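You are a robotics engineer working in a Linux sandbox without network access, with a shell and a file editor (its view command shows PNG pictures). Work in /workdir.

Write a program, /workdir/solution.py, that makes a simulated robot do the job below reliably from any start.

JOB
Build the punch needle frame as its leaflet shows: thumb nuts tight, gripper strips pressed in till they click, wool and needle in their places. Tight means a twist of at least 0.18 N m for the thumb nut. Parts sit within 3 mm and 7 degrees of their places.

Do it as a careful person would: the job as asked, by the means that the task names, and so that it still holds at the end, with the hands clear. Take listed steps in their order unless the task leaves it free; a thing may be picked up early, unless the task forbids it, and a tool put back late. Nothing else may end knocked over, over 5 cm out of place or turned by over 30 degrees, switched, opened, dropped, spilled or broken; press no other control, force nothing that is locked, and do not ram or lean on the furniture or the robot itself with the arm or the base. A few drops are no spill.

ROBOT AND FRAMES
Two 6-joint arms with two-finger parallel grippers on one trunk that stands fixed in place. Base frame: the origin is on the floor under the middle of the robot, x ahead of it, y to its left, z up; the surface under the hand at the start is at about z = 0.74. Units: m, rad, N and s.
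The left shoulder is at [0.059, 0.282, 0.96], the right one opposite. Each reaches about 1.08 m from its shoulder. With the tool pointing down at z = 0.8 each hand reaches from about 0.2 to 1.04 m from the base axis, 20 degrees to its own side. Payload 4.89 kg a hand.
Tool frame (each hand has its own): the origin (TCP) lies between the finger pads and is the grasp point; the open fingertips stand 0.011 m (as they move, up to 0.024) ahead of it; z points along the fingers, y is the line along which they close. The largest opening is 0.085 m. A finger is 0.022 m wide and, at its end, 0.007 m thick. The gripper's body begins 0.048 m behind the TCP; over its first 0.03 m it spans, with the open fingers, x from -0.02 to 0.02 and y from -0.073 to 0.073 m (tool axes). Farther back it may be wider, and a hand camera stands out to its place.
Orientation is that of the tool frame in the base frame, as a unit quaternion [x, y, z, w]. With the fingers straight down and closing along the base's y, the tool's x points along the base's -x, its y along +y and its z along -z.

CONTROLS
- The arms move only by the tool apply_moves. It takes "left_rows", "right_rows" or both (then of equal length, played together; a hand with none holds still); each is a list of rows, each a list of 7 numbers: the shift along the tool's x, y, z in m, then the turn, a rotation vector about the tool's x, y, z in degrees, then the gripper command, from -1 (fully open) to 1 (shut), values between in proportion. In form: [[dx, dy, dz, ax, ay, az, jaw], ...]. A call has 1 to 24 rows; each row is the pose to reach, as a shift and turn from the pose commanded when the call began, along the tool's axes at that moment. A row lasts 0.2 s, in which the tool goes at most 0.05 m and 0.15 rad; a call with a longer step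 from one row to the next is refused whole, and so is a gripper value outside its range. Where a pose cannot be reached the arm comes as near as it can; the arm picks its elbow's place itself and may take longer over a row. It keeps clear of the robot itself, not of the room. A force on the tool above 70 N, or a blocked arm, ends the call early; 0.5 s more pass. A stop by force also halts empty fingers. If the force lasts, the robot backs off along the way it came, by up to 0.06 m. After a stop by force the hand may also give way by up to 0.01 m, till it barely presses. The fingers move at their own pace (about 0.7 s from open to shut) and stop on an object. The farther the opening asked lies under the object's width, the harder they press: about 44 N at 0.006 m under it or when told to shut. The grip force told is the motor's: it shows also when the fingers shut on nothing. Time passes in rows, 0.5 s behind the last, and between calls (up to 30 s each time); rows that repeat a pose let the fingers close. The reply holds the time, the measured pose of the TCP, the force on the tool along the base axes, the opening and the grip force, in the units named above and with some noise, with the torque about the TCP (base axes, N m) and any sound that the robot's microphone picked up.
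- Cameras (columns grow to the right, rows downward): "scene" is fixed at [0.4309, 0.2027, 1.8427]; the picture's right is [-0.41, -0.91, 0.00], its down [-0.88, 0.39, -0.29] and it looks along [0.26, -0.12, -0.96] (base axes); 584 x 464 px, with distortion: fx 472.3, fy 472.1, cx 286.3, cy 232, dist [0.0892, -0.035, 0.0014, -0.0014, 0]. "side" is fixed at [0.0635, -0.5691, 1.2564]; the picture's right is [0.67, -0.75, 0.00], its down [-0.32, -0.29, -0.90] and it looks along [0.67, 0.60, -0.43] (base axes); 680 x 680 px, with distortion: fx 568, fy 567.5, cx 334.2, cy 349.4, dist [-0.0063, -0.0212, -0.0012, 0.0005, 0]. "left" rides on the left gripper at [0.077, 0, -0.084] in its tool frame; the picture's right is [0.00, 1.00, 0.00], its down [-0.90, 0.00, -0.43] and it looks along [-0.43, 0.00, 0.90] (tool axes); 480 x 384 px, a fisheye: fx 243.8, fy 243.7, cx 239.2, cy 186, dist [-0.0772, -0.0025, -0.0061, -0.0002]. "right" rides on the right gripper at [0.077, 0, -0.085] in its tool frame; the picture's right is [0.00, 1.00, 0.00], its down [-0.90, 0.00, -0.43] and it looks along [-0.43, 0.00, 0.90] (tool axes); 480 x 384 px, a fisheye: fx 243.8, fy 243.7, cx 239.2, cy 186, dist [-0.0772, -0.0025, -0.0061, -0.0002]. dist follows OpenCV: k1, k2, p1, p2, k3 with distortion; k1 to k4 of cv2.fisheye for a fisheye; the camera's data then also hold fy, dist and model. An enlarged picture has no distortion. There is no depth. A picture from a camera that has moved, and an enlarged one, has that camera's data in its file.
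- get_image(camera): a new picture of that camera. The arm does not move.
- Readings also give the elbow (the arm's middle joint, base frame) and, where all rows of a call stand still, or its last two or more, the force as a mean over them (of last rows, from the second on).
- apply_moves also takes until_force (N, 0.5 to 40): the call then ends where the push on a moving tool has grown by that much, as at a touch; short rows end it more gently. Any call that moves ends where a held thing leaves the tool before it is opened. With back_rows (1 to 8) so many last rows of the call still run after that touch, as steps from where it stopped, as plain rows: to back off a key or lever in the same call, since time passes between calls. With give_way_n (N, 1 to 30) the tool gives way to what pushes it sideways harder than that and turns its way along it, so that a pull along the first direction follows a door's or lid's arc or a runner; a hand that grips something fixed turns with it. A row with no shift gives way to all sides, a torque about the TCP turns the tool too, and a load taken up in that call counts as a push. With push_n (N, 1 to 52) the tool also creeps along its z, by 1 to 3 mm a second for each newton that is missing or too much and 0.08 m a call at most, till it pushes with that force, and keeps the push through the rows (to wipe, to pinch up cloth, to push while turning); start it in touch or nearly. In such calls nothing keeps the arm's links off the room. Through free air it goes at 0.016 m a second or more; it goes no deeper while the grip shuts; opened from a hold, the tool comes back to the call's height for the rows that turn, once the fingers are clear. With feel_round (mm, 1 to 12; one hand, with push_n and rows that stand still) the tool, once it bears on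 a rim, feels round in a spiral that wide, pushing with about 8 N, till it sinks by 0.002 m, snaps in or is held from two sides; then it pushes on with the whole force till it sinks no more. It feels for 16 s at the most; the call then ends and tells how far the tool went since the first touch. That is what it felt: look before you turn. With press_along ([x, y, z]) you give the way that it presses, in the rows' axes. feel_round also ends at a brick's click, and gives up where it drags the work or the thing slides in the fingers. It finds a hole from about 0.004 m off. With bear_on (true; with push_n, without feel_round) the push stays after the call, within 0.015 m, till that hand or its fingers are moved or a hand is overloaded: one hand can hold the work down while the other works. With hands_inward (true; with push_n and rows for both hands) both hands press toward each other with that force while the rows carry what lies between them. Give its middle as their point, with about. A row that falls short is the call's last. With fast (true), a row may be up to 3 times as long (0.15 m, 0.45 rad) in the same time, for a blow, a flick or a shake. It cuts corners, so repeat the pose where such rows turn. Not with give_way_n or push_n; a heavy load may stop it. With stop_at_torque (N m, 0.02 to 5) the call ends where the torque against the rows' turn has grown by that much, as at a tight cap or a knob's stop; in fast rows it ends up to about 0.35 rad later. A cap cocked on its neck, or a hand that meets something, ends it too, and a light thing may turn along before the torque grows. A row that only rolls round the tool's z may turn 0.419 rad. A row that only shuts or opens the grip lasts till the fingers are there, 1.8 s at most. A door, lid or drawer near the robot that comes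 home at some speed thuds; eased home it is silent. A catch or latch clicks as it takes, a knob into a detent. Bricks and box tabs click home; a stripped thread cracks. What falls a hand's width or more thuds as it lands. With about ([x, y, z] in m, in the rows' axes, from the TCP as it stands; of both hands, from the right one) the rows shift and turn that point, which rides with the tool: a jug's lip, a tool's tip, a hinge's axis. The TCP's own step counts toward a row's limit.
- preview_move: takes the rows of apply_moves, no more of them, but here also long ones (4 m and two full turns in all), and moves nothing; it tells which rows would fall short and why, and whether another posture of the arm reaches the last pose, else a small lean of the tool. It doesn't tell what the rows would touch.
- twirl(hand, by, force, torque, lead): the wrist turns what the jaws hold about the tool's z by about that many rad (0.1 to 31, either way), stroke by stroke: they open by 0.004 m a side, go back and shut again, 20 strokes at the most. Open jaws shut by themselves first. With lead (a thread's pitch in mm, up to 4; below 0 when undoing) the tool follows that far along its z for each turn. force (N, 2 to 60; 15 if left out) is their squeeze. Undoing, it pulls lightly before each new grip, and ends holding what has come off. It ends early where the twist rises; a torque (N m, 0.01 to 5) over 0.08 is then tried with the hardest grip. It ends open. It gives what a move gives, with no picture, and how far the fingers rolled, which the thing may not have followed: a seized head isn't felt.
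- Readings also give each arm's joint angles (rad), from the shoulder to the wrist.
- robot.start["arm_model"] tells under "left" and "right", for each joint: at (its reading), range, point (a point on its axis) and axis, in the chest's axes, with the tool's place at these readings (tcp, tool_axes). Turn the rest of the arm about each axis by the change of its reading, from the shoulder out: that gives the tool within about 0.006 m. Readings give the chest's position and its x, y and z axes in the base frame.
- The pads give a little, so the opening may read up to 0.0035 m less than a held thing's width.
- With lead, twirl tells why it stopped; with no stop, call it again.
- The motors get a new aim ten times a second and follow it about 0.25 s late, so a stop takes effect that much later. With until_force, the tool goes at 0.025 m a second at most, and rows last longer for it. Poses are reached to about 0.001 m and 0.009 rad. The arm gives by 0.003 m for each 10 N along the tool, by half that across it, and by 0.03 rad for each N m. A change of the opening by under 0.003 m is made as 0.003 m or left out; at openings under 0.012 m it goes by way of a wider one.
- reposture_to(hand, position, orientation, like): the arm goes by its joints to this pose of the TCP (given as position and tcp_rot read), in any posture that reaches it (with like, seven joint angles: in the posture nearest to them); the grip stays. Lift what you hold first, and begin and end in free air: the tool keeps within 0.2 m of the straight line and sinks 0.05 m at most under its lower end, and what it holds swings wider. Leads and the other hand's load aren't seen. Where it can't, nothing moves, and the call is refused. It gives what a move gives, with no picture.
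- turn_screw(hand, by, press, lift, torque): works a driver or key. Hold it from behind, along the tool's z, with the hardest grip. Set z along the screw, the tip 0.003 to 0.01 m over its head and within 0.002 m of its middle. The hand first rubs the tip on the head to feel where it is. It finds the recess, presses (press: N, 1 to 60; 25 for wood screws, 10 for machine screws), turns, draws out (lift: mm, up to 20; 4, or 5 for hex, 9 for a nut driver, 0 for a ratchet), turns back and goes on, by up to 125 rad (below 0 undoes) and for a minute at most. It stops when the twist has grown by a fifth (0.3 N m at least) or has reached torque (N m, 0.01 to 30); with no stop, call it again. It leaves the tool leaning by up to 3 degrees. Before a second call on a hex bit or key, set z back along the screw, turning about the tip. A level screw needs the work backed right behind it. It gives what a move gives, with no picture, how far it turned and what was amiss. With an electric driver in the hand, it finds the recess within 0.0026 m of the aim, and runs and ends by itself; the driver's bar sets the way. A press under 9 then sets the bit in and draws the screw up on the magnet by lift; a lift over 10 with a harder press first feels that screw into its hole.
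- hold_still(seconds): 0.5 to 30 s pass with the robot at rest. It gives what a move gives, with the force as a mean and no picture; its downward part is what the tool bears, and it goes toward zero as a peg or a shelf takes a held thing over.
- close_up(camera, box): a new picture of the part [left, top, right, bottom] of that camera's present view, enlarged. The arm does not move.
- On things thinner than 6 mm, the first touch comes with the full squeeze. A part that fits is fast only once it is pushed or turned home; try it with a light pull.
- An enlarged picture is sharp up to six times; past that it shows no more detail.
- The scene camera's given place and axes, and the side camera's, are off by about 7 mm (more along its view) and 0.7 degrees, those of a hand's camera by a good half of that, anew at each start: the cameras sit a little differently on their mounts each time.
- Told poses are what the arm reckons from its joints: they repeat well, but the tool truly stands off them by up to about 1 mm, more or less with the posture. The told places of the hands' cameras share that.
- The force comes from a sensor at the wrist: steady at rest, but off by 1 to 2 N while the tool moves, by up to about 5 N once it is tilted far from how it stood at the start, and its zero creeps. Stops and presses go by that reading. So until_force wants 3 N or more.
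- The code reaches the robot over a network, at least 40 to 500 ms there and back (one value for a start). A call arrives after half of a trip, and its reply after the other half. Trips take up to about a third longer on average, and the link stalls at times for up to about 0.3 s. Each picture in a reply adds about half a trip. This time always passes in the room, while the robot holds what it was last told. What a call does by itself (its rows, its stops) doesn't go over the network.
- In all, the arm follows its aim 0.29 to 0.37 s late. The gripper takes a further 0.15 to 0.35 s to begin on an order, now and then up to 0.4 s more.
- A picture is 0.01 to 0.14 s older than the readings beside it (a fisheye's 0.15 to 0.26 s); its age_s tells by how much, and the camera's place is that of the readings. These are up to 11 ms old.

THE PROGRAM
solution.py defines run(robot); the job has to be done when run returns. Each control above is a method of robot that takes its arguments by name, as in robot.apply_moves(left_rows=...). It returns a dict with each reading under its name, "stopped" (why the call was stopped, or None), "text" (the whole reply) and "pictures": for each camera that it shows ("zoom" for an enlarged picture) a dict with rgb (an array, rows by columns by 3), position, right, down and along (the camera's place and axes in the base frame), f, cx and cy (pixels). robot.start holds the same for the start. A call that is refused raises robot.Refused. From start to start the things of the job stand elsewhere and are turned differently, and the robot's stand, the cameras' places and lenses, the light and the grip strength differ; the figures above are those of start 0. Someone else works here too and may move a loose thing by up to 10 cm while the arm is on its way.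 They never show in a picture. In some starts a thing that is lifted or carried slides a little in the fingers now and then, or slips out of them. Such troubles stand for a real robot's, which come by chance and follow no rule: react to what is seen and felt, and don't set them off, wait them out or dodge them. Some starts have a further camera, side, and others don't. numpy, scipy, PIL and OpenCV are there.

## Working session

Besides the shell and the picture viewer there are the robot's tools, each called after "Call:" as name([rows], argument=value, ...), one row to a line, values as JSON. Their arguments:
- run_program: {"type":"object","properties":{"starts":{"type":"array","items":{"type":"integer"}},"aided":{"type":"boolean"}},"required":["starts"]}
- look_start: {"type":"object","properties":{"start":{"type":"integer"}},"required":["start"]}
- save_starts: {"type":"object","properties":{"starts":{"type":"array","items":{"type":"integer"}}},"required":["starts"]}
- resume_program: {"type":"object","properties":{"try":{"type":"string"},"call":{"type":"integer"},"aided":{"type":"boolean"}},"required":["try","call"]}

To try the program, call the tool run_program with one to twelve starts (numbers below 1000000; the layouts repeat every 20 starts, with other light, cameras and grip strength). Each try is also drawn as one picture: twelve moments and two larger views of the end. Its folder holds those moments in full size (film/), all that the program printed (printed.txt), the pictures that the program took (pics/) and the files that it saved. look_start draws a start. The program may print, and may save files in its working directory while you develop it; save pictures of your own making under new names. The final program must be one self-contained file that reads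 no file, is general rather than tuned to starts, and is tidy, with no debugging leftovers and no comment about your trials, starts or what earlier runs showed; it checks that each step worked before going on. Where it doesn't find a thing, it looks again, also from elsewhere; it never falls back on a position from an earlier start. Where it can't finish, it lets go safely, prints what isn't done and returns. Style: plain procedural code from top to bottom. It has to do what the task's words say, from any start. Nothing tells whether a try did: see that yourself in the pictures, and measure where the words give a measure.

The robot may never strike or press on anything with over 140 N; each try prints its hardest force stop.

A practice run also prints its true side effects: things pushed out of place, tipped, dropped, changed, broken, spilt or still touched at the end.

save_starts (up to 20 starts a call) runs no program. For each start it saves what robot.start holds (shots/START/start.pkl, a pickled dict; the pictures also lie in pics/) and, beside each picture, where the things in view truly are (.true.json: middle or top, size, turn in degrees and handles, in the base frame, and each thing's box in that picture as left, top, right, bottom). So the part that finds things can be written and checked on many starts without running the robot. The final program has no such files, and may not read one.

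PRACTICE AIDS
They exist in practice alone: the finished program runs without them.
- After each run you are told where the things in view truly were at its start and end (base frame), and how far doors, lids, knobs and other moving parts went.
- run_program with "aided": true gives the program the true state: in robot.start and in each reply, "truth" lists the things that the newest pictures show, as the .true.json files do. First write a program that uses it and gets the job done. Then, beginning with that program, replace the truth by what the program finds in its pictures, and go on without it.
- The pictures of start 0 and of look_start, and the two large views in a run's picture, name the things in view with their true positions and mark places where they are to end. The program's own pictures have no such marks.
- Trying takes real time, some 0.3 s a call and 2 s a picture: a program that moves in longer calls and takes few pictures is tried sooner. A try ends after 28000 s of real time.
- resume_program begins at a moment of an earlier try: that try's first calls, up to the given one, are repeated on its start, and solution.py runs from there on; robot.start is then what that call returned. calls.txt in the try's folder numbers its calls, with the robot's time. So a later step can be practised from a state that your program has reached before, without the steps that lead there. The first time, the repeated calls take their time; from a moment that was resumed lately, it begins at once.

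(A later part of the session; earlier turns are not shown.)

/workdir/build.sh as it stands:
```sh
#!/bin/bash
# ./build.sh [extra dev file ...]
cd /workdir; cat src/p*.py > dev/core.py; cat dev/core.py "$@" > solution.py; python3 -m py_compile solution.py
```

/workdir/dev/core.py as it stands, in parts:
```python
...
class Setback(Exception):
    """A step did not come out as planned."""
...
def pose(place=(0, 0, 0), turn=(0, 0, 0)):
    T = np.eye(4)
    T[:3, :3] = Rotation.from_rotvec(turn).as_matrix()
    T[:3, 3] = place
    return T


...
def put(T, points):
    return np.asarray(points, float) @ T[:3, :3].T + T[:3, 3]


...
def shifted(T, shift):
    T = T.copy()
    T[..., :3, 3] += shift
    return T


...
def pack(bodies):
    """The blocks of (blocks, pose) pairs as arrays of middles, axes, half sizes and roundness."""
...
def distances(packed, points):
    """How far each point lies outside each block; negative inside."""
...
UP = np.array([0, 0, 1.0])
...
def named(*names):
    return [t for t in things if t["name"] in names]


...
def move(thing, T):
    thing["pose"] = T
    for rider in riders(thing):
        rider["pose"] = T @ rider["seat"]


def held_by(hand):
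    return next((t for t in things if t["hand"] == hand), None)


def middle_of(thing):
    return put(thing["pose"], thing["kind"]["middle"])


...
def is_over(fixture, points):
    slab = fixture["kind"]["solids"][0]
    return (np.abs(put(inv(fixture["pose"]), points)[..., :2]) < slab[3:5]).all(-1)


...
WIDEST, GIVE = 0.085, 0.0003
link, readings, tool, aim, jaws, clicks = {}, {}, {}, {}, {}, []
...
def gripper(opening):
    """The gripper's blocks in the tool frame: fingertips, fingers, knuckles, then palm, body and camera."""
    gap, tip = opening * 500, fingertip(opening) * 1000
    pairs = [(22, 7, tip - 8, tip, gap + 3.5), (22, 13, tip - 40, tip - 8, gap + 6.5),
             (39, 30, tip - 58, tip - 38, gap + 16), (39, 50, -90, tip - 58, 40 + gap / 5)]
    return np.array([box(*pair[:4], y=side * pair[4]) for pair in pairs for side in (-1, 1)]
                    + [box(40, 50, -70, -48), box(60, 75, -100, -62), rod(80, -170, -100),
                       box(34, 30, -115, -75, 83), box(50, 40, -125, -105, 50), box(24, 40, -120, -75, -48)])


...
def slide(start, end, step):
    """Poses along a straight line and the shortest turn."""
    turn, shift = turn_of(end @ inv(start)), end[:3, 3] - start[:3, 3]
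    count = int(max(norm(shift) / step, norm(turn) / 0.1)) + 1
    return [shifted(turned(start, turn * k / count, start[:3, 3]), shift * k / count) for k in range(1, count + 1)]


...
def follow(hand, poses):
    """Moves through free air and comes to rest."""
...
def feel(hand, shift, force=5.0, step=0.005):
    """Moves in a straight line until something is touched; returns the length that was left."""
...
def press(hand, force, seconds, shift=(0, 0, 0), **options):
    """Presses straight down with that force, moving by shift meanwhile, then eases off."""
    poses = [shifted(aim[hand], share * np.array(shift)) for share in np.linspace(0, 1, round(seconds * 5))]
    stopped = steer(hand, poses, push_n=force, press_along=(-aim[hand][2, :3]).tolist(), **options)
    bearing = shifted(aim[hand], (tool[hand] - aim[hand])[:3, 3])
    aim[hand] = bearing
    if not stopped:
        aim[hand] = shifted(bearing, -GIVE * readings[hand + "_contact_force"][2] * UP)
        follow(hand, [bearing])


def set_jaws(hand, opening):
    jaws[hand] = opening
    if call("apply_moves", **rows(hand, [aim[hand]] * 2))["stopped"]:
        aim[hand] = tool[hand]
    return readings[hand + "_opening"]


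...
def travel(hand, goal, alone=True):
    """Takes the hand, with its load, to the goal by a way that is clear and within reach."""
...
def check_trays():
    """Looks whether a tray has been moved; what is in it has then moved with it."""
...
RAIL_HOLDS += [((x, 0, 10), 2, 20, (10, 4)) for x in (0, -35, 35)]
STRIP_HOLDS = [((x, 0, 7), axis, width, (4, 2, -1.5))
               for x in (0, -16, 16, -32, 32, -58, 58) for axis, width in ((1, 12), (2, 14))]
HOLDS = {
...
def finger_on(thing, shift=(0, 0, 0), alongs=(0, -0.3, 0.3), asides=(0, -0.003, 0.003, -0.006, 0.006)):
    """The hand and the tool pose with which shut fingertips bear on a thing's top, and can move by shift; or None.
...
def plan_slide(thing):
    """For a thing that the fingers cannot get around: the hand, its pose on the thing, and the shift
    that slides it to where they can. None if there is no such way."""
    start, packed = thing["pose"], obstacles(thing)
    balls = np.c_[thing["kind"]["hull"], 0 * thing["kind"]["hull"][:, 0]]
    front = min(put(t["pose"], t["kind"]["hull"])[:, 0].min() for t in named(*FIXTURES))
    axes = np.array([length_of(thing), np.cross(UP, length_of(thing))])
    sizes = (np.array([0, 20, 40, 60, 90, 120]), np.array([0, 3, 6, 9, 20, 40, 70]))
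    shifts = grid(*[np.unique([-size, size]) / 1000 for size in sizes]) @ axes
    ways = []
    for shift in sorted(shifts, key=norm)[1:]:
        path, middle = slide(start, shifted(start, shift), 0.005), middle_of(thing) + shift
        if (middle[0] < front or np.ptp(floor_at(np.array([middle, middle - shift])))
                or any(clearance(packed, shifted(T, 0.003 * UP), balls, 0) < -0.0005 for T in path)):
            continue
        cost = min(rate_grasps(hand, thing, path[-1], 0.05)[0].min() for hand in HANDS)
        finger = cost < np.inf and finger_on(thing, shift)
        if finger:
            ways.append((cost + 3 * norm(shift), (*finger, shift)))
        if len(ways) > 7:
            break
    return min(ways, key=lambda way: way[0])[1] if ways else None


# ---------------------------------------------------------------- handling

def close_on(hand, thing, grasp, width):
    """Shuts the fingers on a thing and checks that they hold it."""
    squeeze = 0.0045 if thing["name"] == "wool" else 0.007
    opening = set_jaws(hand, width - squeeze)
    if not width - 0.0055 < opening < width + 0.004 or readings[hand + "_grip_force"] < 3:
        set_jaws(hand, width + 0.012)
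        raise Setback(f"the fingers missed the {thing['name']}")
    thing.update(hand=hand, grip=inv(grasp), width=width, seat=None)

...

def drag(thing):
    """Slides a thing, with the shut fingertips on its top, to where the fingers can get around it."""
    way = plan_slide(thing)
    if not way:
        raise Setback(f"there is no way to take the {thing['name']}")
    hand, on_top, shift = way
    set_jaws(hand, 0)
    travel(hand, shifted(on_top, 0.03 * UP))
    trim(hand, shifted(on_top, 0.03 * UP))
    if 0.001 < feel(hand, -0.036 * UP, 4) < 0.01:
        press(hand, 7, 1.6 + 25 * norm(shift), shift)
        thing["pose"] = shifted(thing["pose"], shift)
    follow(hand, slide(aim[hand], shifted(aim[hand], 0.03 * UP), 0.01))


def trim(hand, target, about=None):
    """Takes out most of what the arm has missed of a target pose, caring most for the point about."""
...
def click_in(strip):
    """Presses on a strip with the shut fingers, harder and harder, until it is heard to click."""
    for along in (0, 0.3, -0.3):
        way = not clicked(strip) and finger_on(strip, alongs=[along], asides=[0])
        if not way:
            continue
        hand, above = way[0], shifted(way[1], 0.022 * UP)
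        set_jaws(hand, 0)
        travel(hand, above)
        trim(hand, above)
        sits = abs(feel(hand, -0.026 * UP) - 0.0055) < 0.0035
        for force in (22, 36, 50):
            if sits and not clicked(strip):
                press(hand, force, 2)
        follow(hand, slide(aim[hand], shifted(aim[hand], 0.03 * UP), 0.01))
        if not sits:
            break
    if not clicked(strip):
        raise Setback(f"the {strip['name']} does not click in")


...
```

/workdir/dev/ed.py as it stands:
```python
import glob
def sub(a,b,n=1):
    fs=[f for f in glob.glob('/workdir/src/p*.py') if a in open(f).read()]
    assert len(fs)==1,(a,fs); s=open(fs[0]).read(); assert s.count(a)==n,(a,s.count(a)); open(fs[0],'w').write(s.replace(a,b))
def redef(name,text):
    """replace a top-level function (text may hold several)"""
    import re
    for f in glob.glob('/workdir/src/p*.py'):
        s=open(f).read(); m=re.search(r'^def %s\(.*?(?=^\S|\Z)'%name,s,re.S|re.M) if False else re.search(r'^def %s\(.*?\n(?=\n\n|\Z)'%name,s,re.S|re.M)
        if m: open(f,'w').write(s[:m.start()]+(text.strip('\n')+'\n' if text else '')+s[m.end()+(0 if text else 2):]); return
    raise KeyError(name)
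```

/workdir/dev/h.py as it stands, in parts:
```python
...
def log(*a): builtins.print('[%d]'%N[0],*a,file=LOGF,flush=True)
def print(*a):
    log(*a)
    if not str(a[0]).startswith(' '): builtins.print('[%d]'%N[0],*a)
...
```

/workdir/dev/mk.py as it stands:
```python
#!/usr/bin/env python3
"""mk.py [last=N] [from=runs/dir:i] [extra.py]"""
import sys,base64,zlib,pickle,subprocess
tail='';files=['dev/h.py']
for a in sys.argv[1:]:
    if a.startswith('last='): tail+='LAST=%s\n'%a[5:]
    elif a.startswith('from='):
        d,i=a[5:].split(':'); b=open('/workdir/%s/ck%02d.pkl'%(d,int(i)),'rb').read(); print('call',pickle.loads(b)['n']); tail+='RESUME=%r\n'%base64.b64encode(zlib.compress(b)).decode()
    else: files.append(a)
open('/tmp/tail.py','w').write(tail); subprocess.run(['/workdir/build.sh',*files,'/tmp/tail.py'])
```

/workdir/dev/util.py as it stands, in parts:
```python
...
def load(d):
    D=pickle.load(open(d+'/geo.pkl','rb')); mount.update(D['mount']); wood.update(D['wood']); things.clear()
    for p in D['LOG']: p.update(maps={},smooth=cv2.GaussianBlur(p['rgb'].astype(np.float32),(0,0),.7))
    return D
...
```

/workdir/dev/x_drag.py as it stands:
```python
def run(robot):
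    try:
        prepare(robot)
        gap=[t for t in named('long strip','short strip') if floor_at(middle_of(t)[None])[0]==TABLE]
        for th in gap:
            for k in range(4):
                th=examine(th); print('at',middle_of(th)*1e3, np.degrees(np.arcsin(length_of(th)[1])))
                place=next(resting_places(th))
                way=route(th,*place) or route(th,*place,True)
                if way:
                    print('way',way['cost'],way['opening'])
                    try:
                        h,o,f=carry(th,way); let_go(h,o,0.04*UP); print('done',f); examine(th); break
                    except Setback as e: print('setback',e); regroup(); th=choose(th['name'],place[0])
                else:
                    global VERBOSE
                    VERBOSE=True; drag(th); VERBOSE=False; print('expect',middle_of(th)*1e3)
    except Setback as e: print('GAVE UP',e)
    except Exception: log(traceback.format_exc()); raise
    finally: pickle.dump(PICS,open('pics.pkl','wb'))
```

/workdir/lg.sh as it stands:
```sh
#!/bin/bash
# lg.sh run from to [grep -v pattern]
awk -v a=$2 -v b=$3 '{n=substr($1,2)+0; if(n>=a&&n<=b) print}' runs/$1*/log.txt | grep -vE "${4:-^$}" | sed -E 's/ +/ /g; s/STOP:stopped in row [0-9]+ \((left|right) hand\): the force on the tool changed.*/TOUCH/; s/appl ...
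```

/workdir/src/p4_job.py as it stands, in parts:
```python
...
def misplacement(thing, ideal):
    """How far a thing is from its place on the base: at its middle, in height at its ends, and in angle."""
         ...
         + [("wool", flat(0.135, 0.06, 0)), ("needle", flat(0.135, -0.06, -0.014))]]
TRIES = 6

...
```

```bash
cd /workdir && ./lg.sh 022_start12 36 90 'trim|fit (take|check)' | cut -c1-190 | head -40
```

```text
[36] fit examine short strip 0.70 d [1.1 1.2 0.3] [0 0 3] at [625.1 29.2 740.4] 
[36] fit examine short strip 0.78 d [ 0.1 1. -2.9] [64 -6 -2] at [625.2 30.7 737.5] 
[36] fit examine short strip 0.73 d [-0. 0.1 1.2] [ 0 0 -5] at [625.1 23.3 745.2] [ 0.8 1.4 0. 40.1]
[36] fit examine short strip 0.76 d [-0. -0.2 1. ] [-55 8 6] at [625.1 23.1 746.6] [ 0.8 1.4 0. 40.1]
[36] at [625.1 30.3 745.6] -0.6671028745198926
[37] . right {} p [653.4 27.5 880.9] F [0.5, -0.2, -0.6] M [0.03, 0.06, 0.02] w 0.0 g 32 
[38] . right {} p [625.4 26.9 806.4] F [0.2, -0.4, 0.4] M [0.07, 0.03, 0.02] w 0.0 g 32 
[39] . right {} p [625.3 26.9 806.6] F [0.1, -0.4, 0.2] M [0.06, 0.02, 0.02] w 0.0 g 33 
[40] . right {} p [625.3 26.9 806.6] F [0.2, -0.5, 0.5] M [0.07, 0.03, 0.01] w 0.0 g 32 
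[41] . right {'until_force': 4} p [625.6 27.3 776.6] F [-0.2, 0.2, 1.3] M [-0.01, 0.0, 0.01] w 0.0 g 33 TOUCH
[42] . right {'push_n': 7} p [566.4 28.3 776.7] F [2.7, -0.5, 6.1] M [0.04, 0.09, -0.01] w 0.0 g 32 
[43] . right {} p [566.2 28.3 776.6] F [1.9, -0.1, 4.0] M [0.02, 0.05, 0.02] w 0.0 g 31 
[44] . right {} p [565.2 28.1 805. ] F [0.0, -0.2, -0.1] M [0.03, 0.0, 0.0] w 0.0 g 32 
[44] expect [565.1 31. 745.6]
[48] fit examine short strip 0.77 d [1.4 0.1 0.8] [0 0 6] at [566.5 24.1 746. ] [ 0.8 1.4 0. 40.1]
[48] fit examine short strip 0.78 d [-0. -0. 0.1] [0 0 0] at [566.5 24.1 746.1] [44.8 0.8 1.5 0. ]
[48] at [566.5 31.1 746.5] -0.3196900389641421
[48] way 1.547592321562203 0.026000000000000002
[56] . left {'until_force': 5.0} p [534.6 30.9 768.6] F [-0.6, -0.8, 1.3] M [0.09, -0.08, 0.0] w 25.9 g 0 
[57] closed w 16.0 g 35 [0.2, -0.6, 1.4]
[58] . left {'until_force': 8} p [535.2 30.8 818.6] F [-0.4, -0.3, 0.5] M [0.06, -0.04, -0.03] w 16.0 g 35 
[68] . right {'until_force': 5.0} p [614.5 45.8 900.1] F [-0.5, 1.3, 1.3] M [-0.18, -0.07, 0.01] w 23.9 g 0 
[69] closed w 12.4 g 34 [-0.1, 0.5, 1.2]
[80] . right {'until_force': 5.0} p [739.6 170.6 792.9] F [0.4, -0.5, 0.3] M [0.11, 0.05, 0.01] w 12.1 g 33 TOUCH
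[81] lower short strip short 0.1
[83] done True
[89] fit examine short strip 0.75 d [ 0.8 0. -1.1] [0 1 1] at [740.7 154.9 764.5] [44.8 0.8 1.5 0. ]
[89] fit examine short strip 0.76 d [-0. -0. 0.] [1 8 0] at [740.6 154.9 764.6] [44.8 0.8 1.5 0. ]
[89] fit examine short strip 0.77 d [-0. -0. -0.1] [0 0 0] at [740.6 154.9 764.4] [37.5 0.8 0. 0.8]
```

```bash
cd /workdir && python3 - <<'E'
import sys; sys.path.insert(0,'dev')
from ed import *
sub('''    pairs = [(22, 7, tip - 8, tip, gap + 3.5), (22, 13, tip - 40, tip - 8, gap + 6.5),''','''    pairs = [(22, 7, tip - 6, tip, gap + 3.5), (22, 13, tip - 40, tip - 6, gap + 6.5),''')
sub('''STRIP_HOLDS = [((x, 0, 7), axis, width, (4, 2, -1.5))
               for x in (0, -16, 16, -32, 32, -58, 58) for axis, width in ((1, 12), (2, 14))]''',
'''STRIP_HOLDS = [((x, 0, z), axis, width, (4, 2, -1.5))
               for x in (0, -16, 16, -32, 32, -58, 58) for z, axis, width in ((7, 1, 12), (8, 2, 16))]''')
sub('''    """For a thing that the fingers cannot get around: the hand, its pose on the thing, and the shift
    that slides it to where they can. None if there is no such way."""''','''    """For a thing that the fingers cannot get around: the hand, its pose on the thing, and the shift
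    that slides it to where they can. None if there is no such way."""''')
sub('np.array([0, 3, 6, 9, 20, 40, 70])','np.array([0, 3, 6, 10, 15, 22, 40, 70])')
sub('''    return min(ways, key=lambda way: way[0])[1] if ways else None
''','''    return min(ways, key=lambda way: way[0])[1] if ways else None


def plan_room(thing, holder):
    """As plan_slide, for easing a tray away, once, from a thing that is wedged beside it."""
    local, half = put(inv(holder["pose"]), middle_of(thing))[:2], holder["kind"]["hull"].max(0)[:2]
    side = np.argmax(np.abs(local) - half)
    shift = -0.03 * np.sign(local[side]) * holder["pose"][:3, side]
    others = [(t["kind"]["solids"], t["pose"]) for t in things if not is_over(holder, middle_of(t))]
    free = distances(pack(others), put(shifted(holder["pose"], shift), holder["kind"]["hull"])).min() > 0.002
    finger = free and not holder["trouble"] and 0 < abs(local[side]) - half[side] < 0.03 and finger_on(holder, shift)
    return (*finger, shift) if finger else None
''')
redef('drag','''
def drag(hand, on_top, shift, force):
    """Slides what lies under the shut fingertips at that pose."""
    set_jaws(hand, 0)
    travel(hand, shifted(on_top, 0.03 * UP))
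    trim(hand, shifted(on_top, 0.03 * UP))
    touched = 0.001 < feel(hand, -0.036 * UP, 4) < 0.01
    if touched:
        press(hand, force, 2)
        press(hand, force, 1.6 + 25 * norm(shift), shift)
    follow(hand, slide(aim[hand], shifted(aim[hand], 0.03 * UP), 0.01))
    if not touched:
        raise Setback("the fingertips did not find what they were to slide")


def make_room(thing):
    """Slides a thing to where the fingers can get around it, or else a tray away from it."""
    way = plan_slide(thing)
    if way:
        drag(*way, 7)
        return move(thing, shifted(thing["pose"], way[2]))
    for holder in named("wide tray", "narrow tray"):
        way = plan_room(thing, holder)
        if way:
            holder["trouble"] += 1
            drag(*way, 22)
            return check_trays()
    raise Setback(f"there is no way to take the {thing['name']}")
''')
sub('''        press(hand, force, 2)
        press(hand, force, 1.6 + 25 * norm(shift), shift)''','''        press(hand, force, 1.6 + 25 * norm(shift), shift)''')
sub('''    poses = [shifted(aim[hand], share * np.array(shift)) for share in np.linspace(0, 1, round(seconds * 5))]
''','''    shares = np.clip(np.linspace(-0.4, 1, round(seconds * 5)), 0, 1)
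    poses = [shifted(aim[hand], share * np.array(shift)) for share in shares]
''')
sub('press(hand, force, 1.6 + 25 * norm(shift), shift)','press(hand, force, 4.6, shift)')
sub('''    else:
        drag(thing)
''','''    else:
        make_room(thing)
''')
E
sed -i 's/VERBOSE=True; drag(th)/VERBOSE=True; make_room(th)/' dev/x_drag.py; python3 dev/mk.py dev/x_drag.py
```

```text
(no output)
```

Call:
run_program(starts=[16])

```text
start 16: the program ran to its end; ended at 318 s after 105 calls; force stops 0; side effects: none; picture: runs/024_start16/film.png
truly, at the start (base frame, m): frame base middle [0.682, 0.21, 0.763], turned -90.0 degrees; frame leg middle [0.524, -0.195, 0.813], turned -90.0 degrees; frame leg middle [0.596, -0.195, 0.813], turned -90.0 degrees; frame leg middle [0.668, -0.195, 0.813], turned -90.0 degrees; frame leg middle [0.74, -0.195, 0.813], turned -90.0 degrees; long rail middle [0.615, 0.651, 0.756], turned -6.0 degrees; long rail middle [0.61, 0.593, 0.756], turned -6.0 degrees; short rail middle [0.604, 0.535, 0.756], turned -6.0 degrees; short rail middle [0.598, 0.478, 0.756], turned -6.0 degrees; wool spindle middle [0.732, -0.095, 0.791], turned -90.0 degrees; rug wool cake middle [0.487, 0.087, 0.767], turned -91.0 degrees; rug needle middle [0.732, -0.14, 0.809], turned -90.0 degrees; thumb nut middle [0.491, 0.342, 0.754], turned -91.0 degrees; thumb nut middle [0.49, 0.284, 0.754], turned -91.0 degrees; thumb nut middle [0.489, 0.226, 0.754], turned -91.0 degrees; thumb nut middle [0.49, 0.18, 0.754], turned 144.0 degrees
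truly, at the end (base frame, m): frame base middle [0.682, 0.21, 0.763], turned -90.0 degrees; frame leg middle [0.526, -0.226, 0.813], turned -89.0 degrees; frame leg middle [0.598, -0.224, 0.813], turned -89.0 degrees; frame leg middle [0.67, -0.223, 0.813], turned -89.0 degrees; frame leg middle [0.742, -0.221, 0.813], turned -89.0 degrees; long rail middle [0.615, 0.651, 0.756], turned -6.0 degrees; long rail middle [0.61, 0.593, 0.756], turned -6.0 degrees; short rail middle [0.604, 0.535, 0.756], turned -6.0 degrees; short rail middle [0.598, 0.478, 0.756], turned -6.0 degrees; wool spindle middle [0.731, -0.121, 0.791], turned -89.0 degrees; rug wool cake middle [0.487, 0.087, 0.767], turned -91.0 degrees; rug needle middle [0.732, -0.166, 0.809], turned -89.0 degrees; thumb nut middle [0.491, 0.342, 0.754], turned -91.0 degrees; thumb nut middle [0.49, 0.284, 0.754], turned -91.0 degrees; thumb nut middle [0.489, 0.226, 0.754], turned -91.0 degrees; thumb nut middle [0.49, 0.18, 0.754], turned 144.0 degrees
[35] at [664.9  31.6 746. ] 0.5684885306814095
[50] expect [664.9  31.6 746. ]
[55] at [664.9  31.6 746. ] 0.5254221738980595
[63] expect [604.9  31.  746. ]
[67] at [605.2  31.4 746. ] 0.3755165733999821
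[67] way 1.5071520399517713 0.028
[101] done True
```

```bash
cd /workdir && for f in runs/02[01]*/log.txt runs/019*/log.txt; do awk -v f=$f '/closed w/{c=$0; n0=substr($1,2)+0} /until_force.: 5.0/{if(!(substr($1,2)+0>n0 && substr($1,2)+0<n0+1)) p=$0} /! the .* has slipped/{print substr(f,6,11), (substr($1,2)+0)-n0, $4,$5, last} {last=$0}' $f; done | sed -E 's/ +/ /g; s/F \[.*w / w /' | cut -c1-230
```

```text
021_start60 3 nut has [565] . apply_moves left {} p [674.4 32.5 896.9]  w the measured one
021_start70 3 short rail [282] . apply_moves left {} p [763. 403.2 924.8]  w the measured one
021_start72 3 leg has [79] . apply_moves left {} p [847.8 357. 957.3]  w the measured one
021_start72 3 long rail [249] . apply_moves left {} p [717.8 384.9 916. ]  w the measured one
021_start73 1 long rail [208] . apply_moves left {'until_force': 8} p [716. 588. 825.4]  w the measured one
021_start73 3 short rail [306] . apply_moves left {} p [726.5 503.7 925.7]  w the measured one
021_start74 1 leg has [72] . apply_moves right {'until_force': 8} p [ 887.2 -246.3 893.6]  w the measured one
021_start76 1 short strip [786] . apply_moves right {'until_force': 8} p [639.5 -83.2 824.5]  w the measured one
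```

```bash
cd /workdir && cat > dev/x_drop.py <<'E'
import random
INJ=dict(plan=None,rng=None,last=None)
_carry=carry
def carry(thing,way):
    if INJ['rng'] is None: INJ['rng']=random.Random(int(named('base')[0]['pose'][0,3]*1e7))
    r=INJ['rng']; again=INJ['last']==thing['name']
    INJ['plan']=(1 if r.random()<0.3 else 2, r.random()) if r.random()<(0.1 if again else PDROP) else None
    INJ['last']=None
    try: return _carry(thing,way)
    finally: INJ['plan']=None
_call2=call
def call(control,**a):
    h='left' if 'left_rows' in a else 'right'; load=held_by(h)
    if control=='apply_moves' and INJ['plan'] and load and len(a[h+'_rows'])>3:
        k,u=INJ['plan']; INJ['plan']=(k-1,u) if k>1 else None
        if k==1:
            R=a[h+'_rows']; i=len(R)-1 if 'until_force' in a else int(len(R)*(0.15+0.7*u))
            R=[list(r) for r in R[:i+3]]
            while len(R)<i+3: R.append(list(R[-1]))
            for r in R[i:]: r[6]=max(-1,1-2*(load['width']+0.016)/WIDEST)
            a[h+'_rows']=R[-24:] if len(R)>24 and False else R[:24]; INJ['last']=load['name']; log('  INJECT',load['name'],'lift' if 'until_force' in a else 'travel %d'%i)
    return _call2(control,**a)
def tighten(hand,nut): nut['hand']=None
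_confirm=confirm
def confirm(hand,thing,felt):
    if thing['name']!='nut': return _confirm(hand,thing,felt)
    print('   nut left',felt,np.array(misplacement(thing,thing['ideal']))*1e3)
PDROP=0.45
E
sed -i 's/^TRIES = 6/TRIES = 8/' src/p4_job.py; python3 dev/mk.py dev/x_drop.py
```

```text
(no output)
```

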